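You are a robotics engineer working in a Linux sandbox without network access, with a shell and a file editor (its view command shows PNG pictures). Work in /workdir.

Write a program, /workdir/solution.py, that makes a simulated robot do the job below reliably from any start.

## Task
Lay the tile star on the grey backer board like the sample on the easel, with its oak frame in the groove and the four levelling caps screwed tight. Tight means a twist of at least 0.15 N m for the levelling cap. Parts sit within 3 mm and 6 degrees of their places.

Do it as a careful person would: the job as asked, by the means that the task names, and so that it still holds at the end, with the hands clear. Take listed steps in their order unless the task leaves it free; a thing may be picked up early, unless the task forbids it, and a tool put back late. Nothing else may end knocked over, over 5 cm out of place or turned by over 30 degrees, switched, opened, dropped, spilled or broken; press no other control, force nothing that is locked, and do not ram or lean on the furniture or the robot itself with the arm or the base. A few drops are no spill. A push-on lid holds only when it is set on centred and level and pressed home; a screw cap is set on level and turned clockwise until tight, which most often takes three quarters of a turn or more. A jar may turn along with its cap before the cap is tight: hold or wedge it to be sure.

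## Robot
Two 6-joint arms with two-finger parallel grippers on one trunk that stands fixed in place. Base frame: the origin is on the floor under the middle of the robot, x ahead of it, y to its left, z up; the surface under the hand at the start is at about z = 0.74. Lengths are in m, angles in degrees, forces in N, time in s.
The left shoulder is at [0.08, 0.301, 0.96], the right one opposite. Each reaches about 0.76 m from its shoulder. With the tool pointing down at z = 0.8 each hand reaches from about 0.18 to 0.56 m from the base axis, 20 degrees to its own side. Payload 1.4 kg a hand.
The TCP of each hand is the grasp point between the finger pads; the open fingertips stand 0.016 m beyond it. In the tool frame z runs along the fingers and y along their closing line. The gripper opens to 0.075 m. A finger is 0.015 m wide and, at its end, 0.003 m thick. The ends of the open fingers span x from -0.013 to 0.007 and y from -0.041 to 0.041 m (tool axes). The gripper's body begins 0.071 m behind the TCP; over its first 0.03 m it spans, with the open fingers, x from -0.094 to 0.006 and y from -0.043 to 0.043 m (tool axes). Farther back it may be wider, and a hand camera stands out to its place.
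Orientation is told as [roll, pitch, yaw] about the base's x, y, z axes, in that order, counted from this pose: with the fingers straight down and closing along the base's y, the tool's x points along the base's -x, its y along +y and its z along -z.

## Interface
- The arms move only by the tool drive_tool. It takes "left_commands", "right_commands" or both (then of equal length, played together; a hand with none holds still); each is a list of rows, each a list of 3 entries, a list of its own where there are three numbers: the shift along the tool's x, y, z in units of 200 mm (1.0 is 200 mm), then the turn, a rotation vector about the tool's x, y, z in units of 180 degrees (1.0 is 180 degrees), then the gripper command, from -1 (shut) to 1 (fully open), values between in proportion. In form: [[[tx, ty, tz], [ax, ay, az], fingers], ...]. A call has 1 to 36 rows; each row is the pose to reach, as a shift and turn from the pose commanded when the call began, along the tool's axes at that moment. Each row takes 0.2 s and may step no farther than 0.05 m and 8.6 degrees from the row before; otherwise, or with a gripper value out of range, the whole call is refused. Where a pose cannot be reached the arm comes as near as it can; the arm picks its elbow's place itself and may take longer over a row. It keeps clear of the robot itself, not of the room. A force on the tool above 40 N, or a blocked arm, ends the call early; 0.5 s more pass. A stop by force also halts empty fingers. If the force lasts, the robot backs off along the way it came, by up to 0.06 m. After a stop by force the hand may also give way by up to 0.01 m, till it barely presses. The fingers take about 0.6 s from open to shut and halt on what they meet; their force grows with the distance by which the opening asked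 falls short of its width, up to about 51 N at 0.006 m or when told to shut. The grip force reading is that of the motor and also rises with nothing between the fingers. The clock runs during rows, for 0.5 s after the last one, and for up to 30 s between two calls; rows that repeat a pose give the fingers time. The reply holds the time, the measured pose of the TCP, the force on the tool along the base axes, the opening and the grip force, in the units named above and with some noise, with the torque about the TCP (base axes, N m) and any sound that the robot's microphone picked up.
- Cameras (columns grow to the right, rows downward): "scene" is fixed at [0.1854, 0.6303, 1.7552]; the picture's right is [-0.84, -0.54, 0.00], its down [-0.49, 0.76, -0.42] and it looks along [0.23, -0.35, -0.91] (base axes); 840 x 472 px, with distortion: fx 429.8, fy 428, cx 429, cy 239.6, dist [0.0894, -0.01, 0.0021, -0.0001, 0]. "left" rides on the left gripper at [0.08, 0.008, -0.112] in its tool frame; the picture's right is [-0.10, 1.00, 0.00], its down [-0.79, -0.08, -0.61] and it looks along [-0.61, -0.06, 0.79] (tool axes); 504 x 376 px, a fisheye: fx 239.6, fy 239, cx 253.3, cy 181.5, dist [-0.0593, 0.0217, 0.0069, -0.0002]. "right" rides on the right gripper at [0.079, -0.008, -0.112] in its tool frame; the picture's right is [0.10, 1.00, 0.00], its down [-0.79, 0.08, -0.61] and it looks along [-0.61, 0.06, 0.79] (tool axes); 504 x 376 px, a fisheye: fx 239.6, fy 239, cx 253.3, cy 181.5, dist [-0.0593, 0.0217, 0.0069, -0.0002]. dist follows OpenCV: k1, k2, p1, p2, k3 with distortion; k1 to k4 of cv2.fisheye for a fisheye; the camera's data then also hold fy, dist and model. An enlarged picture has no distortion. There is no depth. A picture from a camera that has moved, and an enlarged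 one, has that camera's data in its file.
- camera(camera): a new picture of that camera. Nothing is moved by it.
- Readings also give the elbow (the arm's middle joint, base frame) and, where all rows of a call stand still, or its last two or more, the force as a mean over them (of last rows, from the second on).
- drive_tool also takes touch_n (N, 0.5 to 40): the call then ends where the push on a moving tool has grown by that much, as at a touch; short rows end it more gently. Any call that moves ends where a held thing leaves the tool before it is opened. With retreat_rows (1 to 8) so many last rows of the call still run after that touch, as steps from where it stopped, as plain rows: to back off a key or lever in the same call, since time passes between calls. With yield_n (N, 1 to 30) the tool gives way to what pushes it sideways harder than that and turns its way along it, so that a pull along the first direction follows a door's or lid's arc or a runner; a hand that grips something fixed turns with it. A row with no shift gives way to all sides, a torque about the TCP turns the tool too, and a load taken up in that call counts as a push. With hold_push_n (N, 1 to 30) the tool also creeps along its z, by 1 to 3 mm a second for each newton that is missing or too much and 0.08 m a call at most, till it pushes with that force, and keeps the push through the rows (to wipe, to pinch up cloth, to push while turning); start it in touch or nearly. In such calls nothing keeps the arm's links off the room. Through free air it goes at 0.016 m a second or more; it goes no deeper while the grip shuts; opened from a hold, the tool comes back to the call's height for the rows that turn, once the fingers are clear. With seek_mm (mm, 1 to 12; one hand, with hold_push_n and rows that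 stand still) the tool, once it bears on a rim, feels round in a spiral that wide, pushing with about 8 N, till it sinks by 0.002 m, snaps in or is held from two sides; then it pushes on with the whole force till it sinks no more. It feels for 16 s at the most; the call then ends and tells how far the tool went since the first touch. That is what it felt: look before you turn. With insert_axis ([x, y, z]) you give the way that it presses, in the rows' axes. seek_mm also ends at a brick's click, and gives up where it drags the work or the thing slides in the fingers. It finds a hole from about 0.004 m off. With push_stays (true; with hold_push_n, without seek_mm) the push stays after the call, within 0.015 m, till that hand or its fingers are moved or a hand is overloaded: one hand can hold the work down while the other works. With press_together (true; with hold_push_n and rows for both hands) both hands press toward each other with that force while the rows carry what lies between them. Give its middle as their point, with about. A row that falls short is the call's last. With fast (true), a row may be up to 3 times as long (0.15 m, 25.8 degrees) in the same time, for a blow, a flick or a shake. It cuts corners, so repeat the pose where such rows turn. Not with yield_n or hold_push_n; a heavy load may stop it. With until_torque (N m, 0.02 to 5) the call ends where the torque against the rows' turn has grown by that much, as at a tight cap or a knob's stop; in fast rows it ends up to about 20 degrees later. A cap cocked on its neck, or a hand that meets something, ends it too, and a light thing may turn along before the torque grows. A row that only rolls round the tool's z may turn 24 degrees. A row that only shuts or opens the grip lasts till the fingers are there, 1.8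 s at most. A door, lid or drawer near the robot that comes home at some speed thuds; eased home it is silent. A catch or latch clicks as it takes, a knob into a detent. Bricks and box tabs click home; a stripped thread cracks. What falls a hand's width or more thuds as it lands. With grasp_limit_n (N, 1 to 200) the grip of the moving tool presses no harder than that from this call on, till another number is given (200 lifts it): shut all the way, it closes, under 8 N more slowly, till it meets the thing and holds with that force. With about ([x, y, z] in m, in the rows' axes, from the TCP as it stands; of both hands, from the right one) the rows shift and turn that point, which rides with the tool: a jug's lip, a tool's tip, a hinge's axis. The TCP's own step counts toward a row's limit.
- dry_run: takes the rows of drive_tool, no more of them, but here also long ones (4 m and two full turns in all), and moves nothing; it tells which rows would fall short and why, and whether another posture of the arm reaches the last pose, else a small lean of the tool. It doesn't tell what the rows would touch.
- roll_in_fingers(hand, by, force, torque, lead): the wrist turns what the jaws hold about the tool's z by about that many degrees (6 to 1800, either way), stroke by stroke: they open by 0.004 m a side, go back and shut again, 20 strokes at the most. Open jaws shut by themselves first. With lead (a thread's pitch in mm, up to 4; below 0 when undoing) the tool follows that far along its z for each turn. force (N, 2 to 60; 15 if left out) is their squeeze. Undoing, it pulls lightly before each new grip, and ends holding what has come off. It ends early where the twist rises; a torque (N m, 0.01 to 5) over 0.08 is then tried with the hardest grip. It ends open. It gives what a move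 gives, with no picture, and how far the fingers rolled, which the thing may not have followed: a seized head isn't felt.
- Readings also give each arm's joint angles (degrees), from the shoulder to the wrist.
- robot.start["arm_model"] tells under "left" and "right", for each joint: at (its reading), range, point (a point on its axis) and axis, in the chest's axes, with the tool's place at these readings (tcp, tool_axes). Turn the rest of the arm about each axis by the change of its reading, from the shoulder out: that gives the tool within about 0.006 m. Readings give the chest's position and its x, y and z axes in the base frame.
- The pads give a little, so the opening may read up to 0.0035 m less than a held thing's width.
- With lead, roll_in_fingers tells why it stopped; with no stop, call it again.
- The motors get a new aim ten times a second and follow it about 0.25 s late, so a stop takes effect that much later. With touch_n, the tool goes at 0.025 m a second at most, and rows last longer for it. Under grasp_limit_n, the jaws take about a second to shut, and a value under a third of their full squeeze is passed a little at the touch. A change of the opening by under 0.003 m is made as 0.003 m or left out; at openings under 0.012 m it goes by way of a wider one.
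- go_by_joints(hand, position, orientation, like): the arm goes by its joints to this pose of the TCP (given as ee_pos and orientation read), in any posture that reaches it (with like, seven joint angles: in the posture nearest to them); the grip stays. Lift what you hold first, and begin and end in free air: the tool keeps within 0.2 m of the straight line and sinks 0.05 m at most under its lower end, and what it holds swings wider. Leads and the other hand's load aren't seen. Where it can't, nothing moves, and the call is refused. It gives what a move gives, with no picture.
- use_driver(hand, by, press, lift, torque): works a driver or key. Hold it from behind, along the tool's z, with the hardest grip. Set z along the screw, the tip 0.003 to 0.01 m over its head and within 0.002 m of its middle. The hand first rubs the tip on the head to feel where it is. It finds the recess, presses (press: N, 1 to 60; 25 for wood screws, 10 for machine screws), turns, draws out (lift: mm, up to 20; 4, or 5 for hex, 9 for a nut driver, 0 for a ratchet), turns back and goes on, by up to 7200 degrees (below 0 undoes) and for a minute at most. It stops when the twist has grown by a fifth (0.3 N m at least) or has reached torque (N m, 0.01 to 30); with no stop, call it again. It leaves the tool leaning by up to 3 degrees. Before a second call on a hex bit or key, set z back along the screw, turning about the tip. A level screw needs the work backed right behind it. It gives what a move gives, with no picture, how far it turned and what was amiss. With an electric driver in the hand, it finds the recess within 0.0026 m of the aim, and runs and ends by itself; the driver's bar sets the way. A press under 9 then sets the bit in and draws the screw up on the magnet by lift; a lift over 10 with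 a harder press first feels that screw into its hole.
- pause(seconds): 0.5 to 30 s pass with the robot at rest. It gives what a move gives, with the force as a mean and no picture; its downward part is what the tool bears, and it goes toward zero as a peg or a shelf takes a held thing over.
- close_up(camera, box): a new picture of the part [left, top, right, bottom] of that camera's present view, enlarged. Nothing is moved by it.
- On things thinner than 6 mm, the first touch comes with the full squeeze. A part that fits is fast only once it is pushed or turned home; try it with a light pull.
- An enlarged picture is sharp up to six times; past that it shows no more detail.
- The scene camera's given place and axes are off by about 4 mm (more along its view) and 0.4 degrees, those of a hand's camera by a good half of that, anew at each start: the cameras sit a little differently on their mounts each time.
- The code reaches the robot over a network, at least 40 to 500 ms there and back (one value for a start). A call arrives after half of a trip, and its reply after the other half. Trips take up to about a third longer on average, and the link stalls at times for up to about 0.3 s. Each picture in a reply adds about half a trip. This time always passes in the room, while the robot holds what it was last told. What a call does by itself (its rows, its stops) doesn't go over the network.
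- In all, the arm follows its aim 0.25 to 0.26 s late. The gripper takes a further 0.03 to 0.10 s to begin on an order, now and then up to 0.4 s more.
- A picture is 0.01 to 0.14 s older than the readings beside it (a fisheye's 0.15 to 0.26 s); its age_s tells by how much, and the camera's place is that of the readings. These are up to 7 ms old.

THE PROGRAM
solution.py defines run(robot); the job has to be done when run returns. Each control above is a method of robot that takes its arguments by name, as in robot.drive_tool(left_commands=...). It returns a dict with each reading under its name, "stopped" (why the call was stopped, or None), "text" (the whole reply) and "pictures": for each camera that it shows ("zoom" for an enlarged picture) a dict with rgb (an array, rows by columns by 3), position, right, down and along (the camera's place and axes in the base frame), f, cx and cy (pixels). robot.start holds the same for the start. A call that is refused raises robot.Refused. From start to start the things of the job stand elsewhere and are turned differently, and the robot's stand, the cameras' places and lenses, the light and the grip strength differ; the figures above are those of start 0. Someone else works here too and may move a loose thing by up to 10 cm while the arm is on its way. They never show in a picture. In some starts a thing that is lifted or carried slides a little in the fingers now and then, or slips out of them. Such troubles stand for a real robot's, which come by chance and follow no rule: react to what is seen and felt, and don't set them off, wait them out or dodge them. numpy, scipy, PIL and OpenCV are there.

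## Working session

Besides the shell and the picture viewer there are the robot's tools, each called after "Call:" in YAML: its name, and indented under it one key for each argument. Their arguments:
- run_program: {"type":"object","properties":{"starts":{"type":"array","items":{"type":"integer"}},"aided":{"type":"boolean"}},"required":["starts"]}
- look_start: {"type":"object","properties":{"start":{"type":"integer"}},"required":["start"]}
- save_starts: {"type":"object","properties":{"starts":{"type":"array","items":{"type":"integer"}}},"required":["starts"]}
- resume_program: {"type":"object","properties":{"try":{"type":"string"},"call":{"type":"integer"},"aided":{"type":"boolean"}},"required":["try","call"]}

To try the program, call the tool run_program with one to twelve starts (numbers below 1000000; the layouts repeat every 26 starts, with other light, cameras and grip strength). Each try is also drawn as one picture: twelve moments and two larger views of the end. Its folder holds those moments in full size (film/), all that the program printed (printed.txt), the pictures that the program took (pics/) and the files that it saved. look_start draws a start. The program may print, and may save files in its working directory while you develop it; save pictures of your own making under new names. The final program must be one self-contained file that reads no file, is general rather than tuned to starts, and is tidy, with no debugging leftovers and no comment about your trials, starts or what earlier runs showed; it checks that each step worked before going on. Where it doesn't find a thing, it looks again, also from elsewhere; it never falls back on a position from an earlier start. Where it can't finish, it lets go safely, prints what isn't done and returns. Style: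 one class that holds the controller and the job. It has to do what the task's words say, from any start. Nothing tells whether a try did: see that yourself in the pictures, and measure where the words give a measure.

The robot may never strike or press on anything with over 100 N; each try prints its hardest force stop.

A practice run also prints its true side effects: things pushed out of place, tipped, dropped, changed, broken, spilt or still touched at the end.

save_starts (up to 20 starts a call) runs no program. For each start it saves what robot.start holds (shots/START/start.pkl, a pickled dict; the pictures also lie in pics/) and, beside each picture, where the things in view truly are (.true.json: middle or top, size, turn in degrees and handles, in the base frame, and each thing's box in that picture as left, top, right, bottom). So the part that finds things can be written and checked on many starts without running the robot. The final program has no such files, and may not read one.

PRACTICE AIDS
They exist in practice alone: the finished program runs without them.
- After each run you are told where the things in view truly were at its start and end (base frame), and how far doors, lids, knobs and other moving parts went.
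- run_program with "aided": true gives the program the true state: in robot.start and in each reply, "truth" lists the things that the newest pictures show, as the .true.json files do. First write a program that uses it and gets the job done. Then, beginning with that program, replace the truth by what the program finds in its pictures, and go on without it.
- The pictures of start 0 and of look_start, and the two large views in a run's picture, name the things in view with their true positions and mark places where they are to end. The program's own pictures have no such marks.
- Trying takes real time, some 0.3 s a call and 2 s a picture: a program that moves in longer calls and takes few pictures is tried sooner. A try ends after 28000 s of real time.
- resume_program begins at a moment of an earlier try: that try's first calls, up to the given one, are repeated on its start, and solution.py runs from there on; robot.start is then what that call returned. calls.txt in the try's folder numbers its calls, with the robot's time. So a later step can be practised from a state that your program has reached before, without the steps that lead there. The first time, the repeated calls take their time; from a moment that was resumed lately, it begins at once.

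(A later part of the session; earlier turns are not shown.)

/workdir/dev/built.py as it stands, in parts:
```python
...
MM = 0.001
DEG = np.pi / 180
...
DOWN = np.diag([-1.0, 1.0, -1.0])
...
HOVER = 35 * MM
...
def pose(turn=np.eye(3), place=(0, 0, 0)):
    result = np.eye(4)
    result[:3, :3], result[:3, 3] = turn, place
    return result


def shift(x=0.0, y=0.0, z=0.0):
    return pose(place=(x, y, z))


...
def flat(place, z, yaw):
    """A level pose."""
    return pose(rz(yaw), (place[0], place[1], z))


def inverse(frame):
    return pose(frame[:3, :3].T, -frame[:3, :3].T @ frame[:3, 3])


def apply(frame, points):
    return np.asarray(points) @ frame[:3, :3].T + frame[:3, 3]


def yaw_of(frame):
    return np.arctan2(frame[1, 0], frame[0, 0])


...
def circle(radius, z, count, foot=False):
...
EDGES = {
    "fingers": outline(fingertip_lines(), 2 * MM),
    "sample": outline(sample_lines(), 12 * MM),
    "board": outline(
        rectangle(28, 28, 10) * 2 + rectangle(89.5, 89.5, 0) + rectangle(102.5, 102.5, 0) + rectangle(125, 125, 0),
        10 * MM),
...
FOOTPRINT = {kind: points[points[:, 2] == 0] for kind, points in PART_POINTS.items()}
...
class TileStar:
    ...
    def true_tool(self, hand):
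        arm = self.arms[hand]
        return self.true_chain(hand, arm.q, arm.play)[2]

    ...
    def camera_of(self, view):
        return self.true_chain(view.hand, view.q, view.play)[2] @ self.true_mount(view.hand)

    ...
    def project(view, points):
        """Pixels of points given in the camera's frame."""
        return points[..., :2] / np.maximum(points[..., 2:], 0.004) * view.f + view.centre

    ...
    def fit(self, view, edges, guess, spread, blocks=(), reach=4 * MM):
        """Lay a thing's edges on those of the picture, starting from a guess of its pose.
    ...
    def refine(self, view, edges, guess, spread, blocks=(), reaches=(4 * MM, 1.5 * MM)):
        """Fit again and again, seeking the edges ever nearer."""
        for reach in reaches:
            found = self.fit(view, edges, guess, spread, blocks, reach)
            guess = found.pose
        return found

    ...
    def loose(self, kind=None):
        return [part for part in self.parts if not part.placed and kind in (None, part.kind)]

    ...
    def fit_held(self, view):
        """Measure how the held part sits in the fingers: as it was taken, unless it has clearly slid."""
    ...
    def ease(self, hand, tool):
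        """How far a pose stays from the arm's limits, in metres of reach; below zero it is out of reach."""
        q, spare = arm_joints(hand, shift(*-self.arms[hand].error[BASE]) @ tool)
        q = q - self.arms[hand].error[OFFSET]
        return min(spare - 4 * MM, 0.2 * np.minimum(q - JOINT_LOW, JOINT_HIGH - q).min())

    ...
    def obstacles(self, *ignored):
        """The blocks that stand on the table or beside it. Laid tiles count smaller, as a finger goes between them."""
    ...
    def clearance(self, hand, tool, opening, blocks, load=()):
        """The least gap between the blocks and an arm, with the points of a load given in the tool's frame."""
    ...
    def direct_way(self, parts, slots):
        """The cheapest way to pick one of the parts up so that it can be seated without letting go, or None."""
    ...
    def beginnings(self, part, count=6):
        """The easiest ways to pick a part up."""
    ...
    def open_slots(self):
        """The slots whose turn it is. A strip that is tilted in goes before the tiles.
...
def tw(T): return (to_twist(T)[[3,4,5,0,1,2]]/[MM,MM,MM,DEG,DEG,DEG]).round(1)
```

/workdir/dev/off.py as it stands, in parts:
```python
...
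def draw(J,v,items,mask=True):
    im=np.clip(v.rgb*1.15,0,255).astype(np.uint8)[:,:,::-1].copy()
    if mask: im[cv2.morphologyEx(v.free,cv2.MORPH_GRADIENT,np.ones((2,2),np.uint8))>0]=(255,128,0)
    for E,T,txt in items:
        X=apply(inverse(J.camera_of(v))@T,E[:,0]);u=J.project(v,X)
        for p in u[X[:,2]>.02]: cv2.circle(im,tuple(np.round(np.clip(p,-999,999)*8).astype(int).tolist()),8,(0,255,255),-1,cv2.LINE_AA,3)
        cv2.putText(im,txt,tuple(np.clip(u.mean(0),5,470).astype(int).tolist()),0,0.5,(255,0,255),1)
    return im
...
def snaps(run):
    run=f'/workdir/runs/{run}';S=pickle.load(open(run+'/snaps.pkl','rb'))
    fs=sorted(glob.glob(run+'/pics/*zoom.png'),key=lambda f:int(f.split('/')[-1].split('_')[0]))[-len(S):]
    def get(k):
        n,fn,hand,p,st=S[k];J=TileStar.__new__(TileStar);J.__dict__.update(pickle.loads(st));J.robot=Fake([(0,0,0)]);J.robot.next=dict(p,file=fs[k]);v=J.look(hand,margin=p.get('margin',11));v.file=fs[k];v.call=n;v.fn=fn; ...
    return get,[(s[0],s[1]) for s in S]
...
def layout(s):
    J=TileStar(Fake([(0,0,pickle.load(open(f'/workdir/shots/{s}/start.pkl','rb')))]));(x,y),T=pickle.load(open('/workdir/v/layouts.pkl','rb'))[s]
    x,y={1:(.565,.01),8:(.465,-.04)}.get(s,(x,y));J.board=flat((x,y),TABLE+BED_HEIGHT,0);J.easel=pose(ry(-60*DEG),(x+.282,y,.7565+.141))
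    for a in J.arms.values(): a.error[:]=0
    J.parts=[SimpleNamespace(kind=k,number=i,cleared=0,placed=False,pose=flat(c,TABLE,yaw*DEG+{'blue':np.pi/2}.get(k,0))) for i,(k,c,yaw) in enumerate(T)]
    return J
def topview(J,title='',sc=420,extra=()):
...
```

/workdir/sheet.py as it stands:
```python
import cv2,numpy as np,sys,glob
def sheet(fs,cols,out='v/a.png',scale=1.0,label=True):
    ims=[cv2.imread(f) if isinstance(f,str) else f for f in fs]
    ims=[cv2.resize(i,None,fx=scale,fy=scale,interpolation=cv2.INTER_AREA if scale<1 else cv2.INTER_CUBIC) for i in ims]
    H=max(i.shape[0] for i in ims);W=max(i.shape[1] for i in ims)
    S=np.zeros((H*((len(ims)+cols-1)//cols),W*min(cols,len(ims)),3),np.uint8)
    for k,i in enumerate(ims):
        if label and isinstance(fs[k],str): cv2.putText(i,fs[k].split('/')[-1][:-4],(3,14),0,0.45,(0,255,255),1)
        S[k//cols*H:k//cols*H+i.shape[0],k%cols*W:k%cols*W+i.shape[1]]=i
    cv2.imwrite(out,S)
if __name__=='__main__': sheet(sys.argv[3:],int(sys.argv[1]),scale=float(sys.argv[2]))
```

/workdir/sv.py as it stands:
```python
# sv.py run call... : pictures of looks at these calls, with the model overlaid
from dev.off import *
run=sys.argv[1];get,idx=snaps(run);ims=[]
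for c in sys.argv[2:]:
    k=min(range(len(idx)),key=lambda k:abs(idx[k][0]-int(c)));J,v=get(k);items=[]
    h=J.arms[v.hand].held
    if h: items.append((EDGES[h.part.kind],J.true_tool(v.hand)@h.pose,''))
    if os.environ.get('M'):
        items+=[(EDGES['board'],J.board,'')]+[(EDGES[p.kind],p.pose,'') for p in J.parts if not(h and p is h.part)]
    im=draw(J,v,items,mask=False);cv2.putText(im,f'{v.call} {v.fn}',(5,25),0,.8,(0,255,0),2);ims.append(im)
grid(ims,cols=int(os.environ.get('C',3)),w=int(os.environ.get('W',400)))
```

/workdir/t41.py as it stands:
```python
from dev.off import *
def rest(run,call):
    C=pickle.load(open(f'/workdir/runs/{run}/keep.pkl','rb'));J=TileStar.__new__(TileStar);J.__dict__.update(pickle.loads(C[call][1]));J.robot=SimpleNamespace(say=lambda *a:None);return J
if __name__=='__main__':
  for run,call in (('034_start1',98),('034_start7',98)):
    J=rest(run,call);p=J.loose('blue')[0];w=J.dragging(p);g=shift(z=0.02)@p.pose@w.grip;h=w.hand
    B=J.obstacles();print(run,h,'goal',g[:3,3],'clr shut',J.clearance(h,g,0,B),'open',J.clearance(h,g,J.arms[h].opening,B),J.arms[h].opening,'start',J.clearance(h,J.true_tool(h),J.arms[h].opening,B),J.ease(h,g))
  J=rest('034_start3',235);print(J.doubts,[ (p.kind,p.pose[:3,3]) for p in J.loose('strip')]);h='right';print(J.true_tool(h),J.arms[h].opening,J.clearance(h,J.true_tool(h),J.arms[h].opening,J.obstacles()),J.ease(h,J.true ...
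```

```bash
cd /workdir && sed -n 60,200p dev/off.py; cat t28.py
```

```text
        if v.tag=='easel' and J.easel is None: J.easel=J.spot_easel(v).pose
def dataset():
    D=pickle.load(open('/workdir/v/D.pkl','rb'))
    for J,V in D.values():
        for v in V: v.rgb=v.rgb.astype(np.float32)
    return D

def snaps(run):
    run=f'/workdir/runs/{run}';S=pickle.load(open(run+'/snaps.pkl','rb'))
    fs=sorted(glob.glob(run+'/pics/*zoom.png'),key=lambda f:int(f.split('/')[-1].split('_')[0]))[-len(S):]
    def get(k):
        n,fn,hand,p,st=S[k];J=TileStar.__new__(TileStar);J.__dict__.update(pickle.loads(st));J.robot=Fake([(0,0,0)]);J.robot.next=dict(p,file=fs[k]);v=J.look(hand,margin=p.get('margin',11));v.file=fs[k];v.call=n;v.fn=fn;return J,v
    return get,[(s[0],s[1]) for s in S]
def grid(ims,cols=3,w=420,name='v/a.png'):
    ims=[cv2.resize(im,(w,w),interpolation=cv2.INTER_AREA) for im in ims];ims+=[ims[0]*0]*(-len(ims)%cols)
    cv2.imwrite('/workdir/'+name,np.vstack([np.hstack(ims[k:k+cols]) for k in range(0,len(ims),cols)]))
def layout(s):
    J=TileStar(Fake([(0,0,pickle.load(open(f'/workdir/shots/{s}/start.pkl','rb')))]));(x,y),T=pickle.load(open('/workdir/v/layouts.pkl','rb'))[s]
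    x,y={1:(.565,.01),8:(.465,-.04)}.get(s,(x,y));J.board=flat((x,y),TABLE+BED_HEIGHT,0);J.easel=pose(ry(-60*DEG),(x+.282,y,.7565+.141))
    for a in J.arms.values(): a.error[:]=0
    J.parts=[SimpleNamespace(kind=k,number=i,cleared=0,placed=False,pose=flat(c,TABLE,yaw*DEG+{'blue':np.pi/2}.get(k,0))) for i,(k,c,yaw) in enumerate(T)]
    return J
def topview(J,title='',sc=420,extra=()):
    im=np.full((int(.75*sc),int(1.3*sc),3),235,np.uint8);px=lambda P:np.c_[(.65-P[:,1])*sc,(.92-P[:,0])*sc].astype(np.int32)
    def box(b,col): F,h=b;cv2.fillConvexPoly(im,cv2.convexHull(px(apply(F,np.array(list(product((-1,1),repeat=3)))*h))),col)
    for b in J.easel_blocks()[::-1]: box(b,(150,190,210) if b[0][2,3]<.8 else (200,215,225))
    box(J.board_block(),(160,160,160))
    for p in J.parts:
        box(part_block(p.kind,p.pose),{'blue':(200,60,0),'green':(0,150,0),'strip':(0,80,140),'cap':(0,0,220)}[p.kind])
    for P in extra: cv2.polylines(im,[px(np.array(P))],False,(255,0,255),1)
    for y in(.3,-.3): cv2.circle(im,tuple(px(np.array([[.06,y]]))[0].tolist()),int(.69*sc),(0,0,0))
    cv2.putText(im,title,(5,20),0,.6,(0,0,0));cv2.rectangle(im,(0,0),im.shape[1::-1],(0,0,0));return im
# offline planner run on the true layouts
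from dev.off import *
from multiprocessing import Pool
def f(s):
    J=layout(s);out=[];t0=time.time()
    if s==1: J.board=flat((.515,.01),J.board[2,3],0);J.easel[0,3]-=.05
    pts=np.concatenate([apply(inverse(J.board)@p.pose,FOOTPRINT[p.kind]) for p in J.parts])[:,:2];J.extent=np.array([pts.min(0)-.008,pts.max(0)+.008])
    J.robot.say=lambda *a:out.append(f'{a[0]}-{a[1]}'+(f'({a[-2]},{a[-1]})' if a[0]=='DRAG' else ''))
    def pick(st): J.cur=st
    def put(h,sp): J.cur.part.pose=sp.frame
    def drag(w): w.part.pose=w.poses[-1]
    def seat(h,slots):
        e=J.ending(h,J.cur.grip,slots,J.obstacles(J.cur.part));p=J.cur.part;e.slot.part=p;p.placed=True;p.pose=J.board@e.slot.frame
        out.append(f'{p.kind[0]}{e.slot.quarter}'+(f'/{e.tilt/DEG:.0f}' if e.tilt>.1 else '')+(f'[{e.cost:.0f}]' if e.cost>3 else ''))
    def tighten(sl):
        sw=J.sweeps(sl);sl.tight=True
        if not sw or min(sw,key=lambda o:o.cost).span<80*DEG: out.append('SWEEP?')
    J.pick,J.put_down,J.drag,J.seat,J.tighten=pick,put,drag,seat,tighten;J.inspect=lambda:setattr(J,'inspected',True)
    J.choose_early_strips()
    try:
        for k in range(45):
            if not J.step(): break
        else: out.append('LOOP')
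    except Unfinished as e: out.append('FAIL '+str(e))
    return f"{s} x{J.board[0,3]*1e3:.0f} {time.time()-t0:.0f}s "+' '.join(out)
with Pool(2) as P:
    for r in P.imap(f,[int(a) for a in sys.argv[1:]] or range(26)): print(r,flush=True)
```

```bash
cd /workdir && cat > t43.py <<'EOF'
from dev.off import *
def lay(s):
    J=layout(s)
    if s==1: J.board=flat((.515,.01),J.board[2,3],0);J.easel[0,3]-=.05
    pts=np.concatenate([apply(inverse(J.board)@p.pose,FOOTPRINT[p.kind]) for p in J.parts])[:,:2];J.extent=np.array([pts.min(0)-.008,pts.max(0)+.008]);return J
if __name__=='__main__':
  ims=[]
  for s in (1,2,4,5,7,13,14,19,21,22):
    J=lay(s);ex=[]
    for p in J.parts:
        x,y=p.pose[:2,3];r=np.hypot(x-.06,abs(y)-.3)
        if r>.6 and not J.beginnings(p,1):
            b=np.arctan2(y-.3*np.sign(y),x-.06);print(s,p.kind,(x,y),'r %.3f'%r,'yaw-bearing %.0f'%(((yaw_of(p.pose)-b)/DEG+90)%180-90));ex.append([[x,y],[x-.06,y]])
    ims.append(topview(J,str(s),sc=300,extra=ex)[:150])
  ims+=[ims[0]*0]*(-len(ims)%3);cv2.imwrite('v/a.png',np.vstack([np.hstack(ims[k:k+3]) for k in range(0,len(ims),3)]))
EOF
OMP_NUM_THREADS=1 python3 t43.py
```

```text
1 blue (np.float64(0.671), np.float64(-0.006)) r 0.678 yaw-bearing 62
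2 blue (np.float64(0.751), np.float64(0.12)) r 0.714 yaw-bearing -27
4 green (np.float64(0.758), np.float64(-0.355)) r 0.700 yaw-bearing -19
4 cap (np.float64(0.78), np.float64(0.205)) r 0.726 yaw-bearing 81
5 strip (np.float64(0.797), np.float64(0.214)) r 0.742 yaw-bearing -84
7 blue (np.float64(0.669), np.float64(-0.073)) r 0.650 yaw-bearing -19
13 cap (np.float64(0.758), np.float64(0.182)) r 0.708 yaw-bearing 73
14 blue (np.float64(0.749), np.float64(0.174)) r 0.700 yaw-bearing -72
19 strip (np.float64(0.6), np.float64(0.017)) r 0.610 yaw-bearing -64
21 blue (np.float64(0.733), np.float64(0.138)) r 0.692 yaw-bearing -42
22 strip (np.float64(0.763), np.float64(-0.223)) r 0.707 yaw-bearing -75
```

View /workdir/v/a.png

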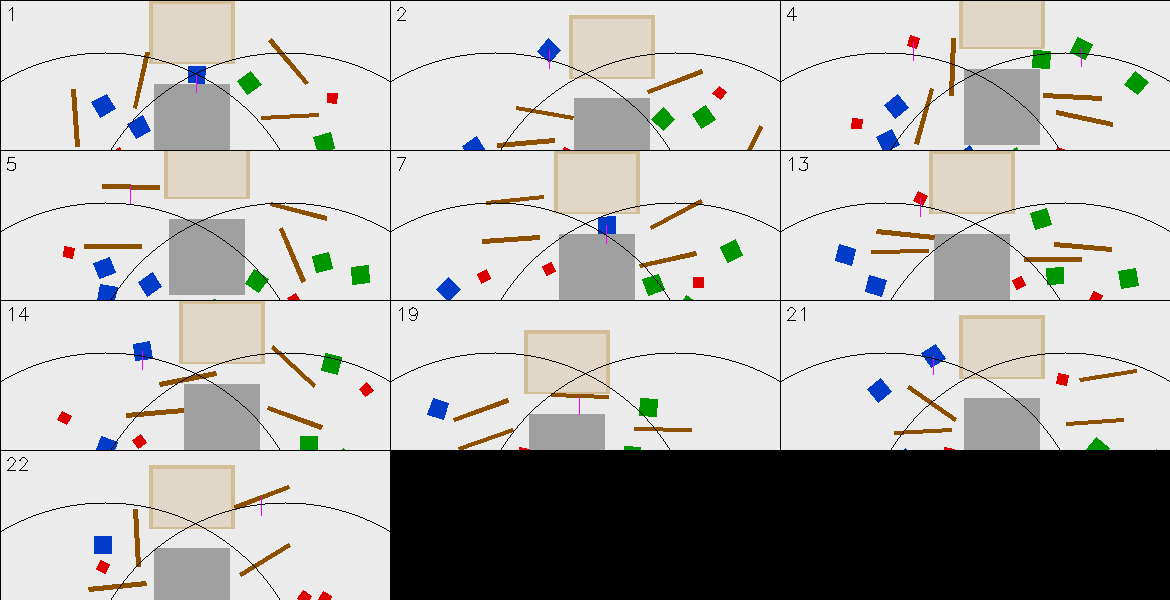

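```bash
cd /workdir && cat > t44.py <<'EOF'
from t41 import *
for call in (226,235):
    J=rest('034_start3',call);sl=J.open_slots();p=J.loose('strip')[0];st=J.direct_way([p],sl);h=st.hand
    T=p.pose@st.tool;B=J.obstacles(p);print(h,tw(inverse(p.pose)@T@pose(DOWN)),st.opening,'ease',J.ease(h,T),'clr',J.clearance(h,T,st.opening,B))
    g=shift(z=HOVER)@T;print([round(J.clearance(h,g,o,J.obstacles()),4) for o in (st.opening,J.arms[h].opening)])
EOF
OMP_NUM_THREADS=1 python3 t44.py; grep -E "^(2[4-9][0-9]|30[0-9]) (held|board|miss|seen|down)" runs/034_start6/say.txt | cut -c1-100;  M=1 python3 sv.py 034_start3 229 235; cp v/a.png v/b.png; M=1 python3 sv.py 034_start6 245 249 253; python3 -c "
import cv2,numpy as np;cv2.imwrite('v/a.png',np.vstack([cv2.imread('v/b.png'),cv2.imread('v/a.png')]))"
```

```text
right [ 29.7   3.1  32.8  54.2  17.5 166.8] 0.025 ease 0.03382619688117028 clr 0.00572164553142976
[np.float64(0.016), np.float64(0.0174)]
right [ 29.7   3.1  32.8  54.2  17.5 166.8] 0.025 ease 0.03173006657494354 clr 0.004366501752186644
[np.float64(0.0138), np.float64(-0.0057)]
241 down [-0.7 -0.1  1.1]
245 held 0.63 0.9 [ 1.3 -0.4  6.1  0.9 -1.1  0.1]
245 board 0.78 0.42 [ 0.2  0.3 -0.8 -0.  -0.2  0.1]
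248 miss [-0.6 -2.3  5.  -0.3  0.2  0.2]
250 held 0.92 0.92 [-0.  -0.  -0.   0.1 -0.2 -0.1]
250 board 0.78 0.4 [-0.2  0.7 -0.  -0.3 -0.1  0.2]
253 miss [-0.8 -2.8  3.6 -0.3  0.2 -0.1]
255 held 0.9 0.9 [ 0.   0.  -0.1  0.1 -0.3 -0.1]
255 board 0.78 0.41 [-0.2  1.1 -0.6 -0.2 -0.   0.2]
258 miss [-0.5 -2.7  4.1 -0.4  0.2 -0.1]
264 seen 0.81 1.0 [-2.2 -1.  -0.   0.   0.  -0. ]
269 board 0.79 0.75 [-0.4 -0.2  0.2 -0.2  0.2 -0. ]
269 board 0.73 0.78 [-0.  -0.  -0.2 -0.2  0.  -0. ]
272 seen 0.81 1.0 [-0.4  0.7 -0.7  0.   0.   0.1]
274 down [-1.5 -0.1  0. ]
278 held 0.82 0.93 [-2.6 -0.5  6.4  1.5 -0.8 -0.2]
278 board 0.79 0.42 [-0.2  0.6 -0.7  0.1 -0.1  0.2]
283 seen 0.81 1.0 [-2.5 -1.1 -0.   0.   0.   0.2]
285 seen 0.82 1.0 [-0.7  0.6 -0.5  0.   0.  -0.1]
287 down [0.  0.6 0.4]
291 held 0.77 0.89 [-3.6 -0.9  8.4  1.3 -1.  -0.1]
291 board 0.78 0.42 [-0.5  0.9 -0.7 -0.  -0.1  0.3]
296 seen 0.82 1.0 [-4.2 -1.1 -1.7  0.   0.   0.1]
298 seen 0.79 1.0 [ 1.1  0.1 -0.2  0.   0.   0.4]
300 down [-1.3 -0.2  0.1]
304 held 0.86 0.86 [-0.6 -0.2  1.   0.6  0.2  0.1]
304 board 0.78 0.42 [ 0.   0.5 -0.9 -0.1 -0.1  0.2]
307 miss [ 0.4 -2.7  1.4  0.2 -0.2 -0.2]
```

View /workdir/v/a.png

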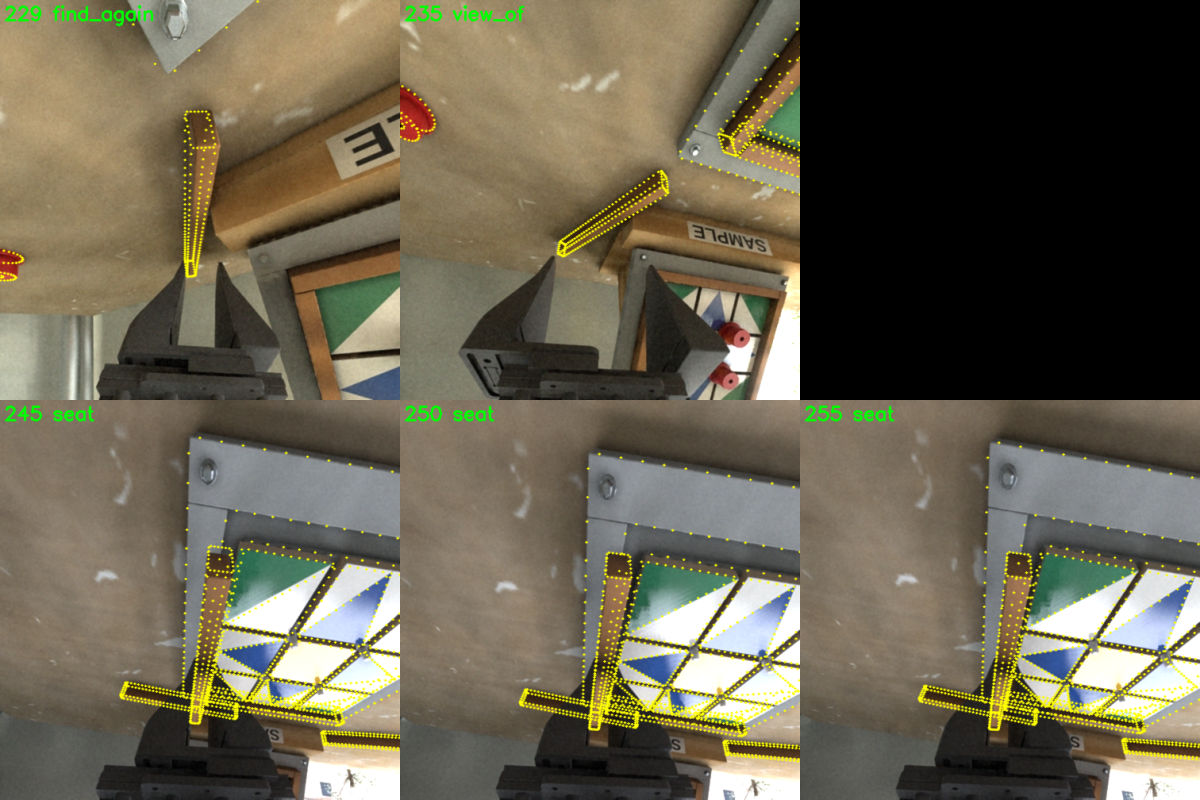

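```bash
cd /workdir && cat > t45.py <<'EOF'
from dev.off import *
get,idx=snaps('034_start6');ims=[]
for c in (245,278,291,304):
    k=[i for i,(n,f) in enumerate(idx) if n==c][0];J,v=get(k);h=J.arms[v.hand].held;T=J.true_tool(v.hand);t0=h.taken.copy()
    firm=np.array([0.5*DEG,0.3*DEG,0.5*DEG,2*MM,1*MM,0.7*MM])
    st=J.fit(v,EDGES['strip'],T@t0,firm,reach=2.5*MM);print(c,'tool in strip',tw(inverse(t0)@pose(DOWN)),'stayed',round(st.score,2),tw(inverse(T@t0)@st.pose))
    for z in (-2,0,2,4,6,8):
        f=max((J.refine(v,EDGES['strip'],T@t0@shift(x*MM,0,z*MM),[1*DEG,2*DEG,1*DEG,3*MM,1*MM,0.01*MM]) for x in (-6,-3,0,3)),key=lambda f:f.score);print('   z',z,round(f.score,2),tw(inverse(T@t0)@f.pose))
    J.fit_held(v)
    if c in (245,291):
      for P in (st.pose,T@h.pose):
        im=cv2.resize(draw(J,v,[],mask=False),None,fx=3,fy=3,interpolation=cv2.INTER_CUBIC);u=J.project(v,apply(inverse(J.camera_of(v))@P,EDGES['strip'][:,0]))*3+1
        for p in u: cv2.circle(im,tuple(p.round().astype(int).tolist()),1,(0,255,255),-1)
        x=int(u[:,0].mean());y=int(u[:,1].min());ims.append(im[y-20:y+580,x-130:x+130])
cv2.imwrite('v/a.png',np.hstack(ims))
EOF
OMP_NUM_THREADS=1 python3 t45.py
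```

```text
245 tool in strip [-26.7   0.   35.    0.  -20.    0. ] stayed 0.63 [0.3 0.  0.4 0.2 0.1 0.5]
   z -2 0.81 [ 3.5  0.2 -2.  -1.1  0.5  0.4]
   z 0 0.84 [2.9 0.6 0.  1.4 0.2 0.5]
   z 2 0.86 [ 2.2  0.3  2.   1.1 -0.1  0.4]
   z 4 0.89 [ 1.8 -0.1  4.   1.  -0.6  0.3]
   z 6 0.89 [ 1.4 -0.4  6.   1.  -1.1  0.2]
   z 8 0.87 [ 0.9 -0.7  8.   0.9 -1.6  0. ]
278 tool in strip [-28.    0.   33.1  -0.  -19.8  -0. ] stayed 0.82 [-0.8 -0.2  0.6  0.4  0.2  0.1]
   z -2 0.83 [-0.3  0.6 -2.   1.7  0.8  0.4]
   z 0 0.86 [-0.7  0.3  0.   1.6  0.4  0.2]
   z 2 0.87 [-1.6  0.1  2.   1.5  0.3  0.1]
   z 4 0.91 [-2.1 -0.2  4.   1.4 -0.2 -0.1]
   z 6 0.92 [-2.5 -0.4  6.   1.5 -0.7 -0.2]
   z 8 0.91 [-2.9 -0.8  8.   1.5 -1.2 -0.3]
291 tool in strip [-27.1   0.   32.8  -0.  -20.   -0. ] stayed 0.77 [-1.3 -0.2  0.7  0.5  0.2  0.3]
   z -2 0.85 [-0.8 -0.5 -2.  -2.3  0.9  0.2]
   z 0 0.85 [-1.2 -0.7  0.  -2.1  0.4  0. ]
   z 2 0.83 [-1.9 -0.   2.   1.5  0.2  0.3]
   z 4 0.85 [-2.7 -0.3  4.   1.4  0.1  0.1]
   z 6 0.89 [-3.2 -0.6  6.   1.3 -0.4  0. ]
   z 8 0.89 [-3.6 -0.9  8.   1.3 -0.9 -0.1]
304 tool in strip [-26.7   0.   32.9  -0.  -20.2  -0. ] stayed 0.86 [-0.6 -0.2  1.   0.6  0.2  0.1]
   z -2 0.83 [ 0.2  0.8 -2.   2.3  0.8  0.4]
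   z 0 0.85 [-0.6  0.4  0.   1.5  0.6  0.2]
   z 2 0.9 [-1.   0.   2.   1.3  0.2  0.1]
   z 4 0.93 [-1.4 -0.3  4.   1.3 -0.4 -0.1]
   z 6 0.93 [-1.9 -0.6  6.   1.3 -0.9 -0.2]
   z 8 0.89 [-2.3 -0.9  8.   1.3 -1.4 -0.3]
```

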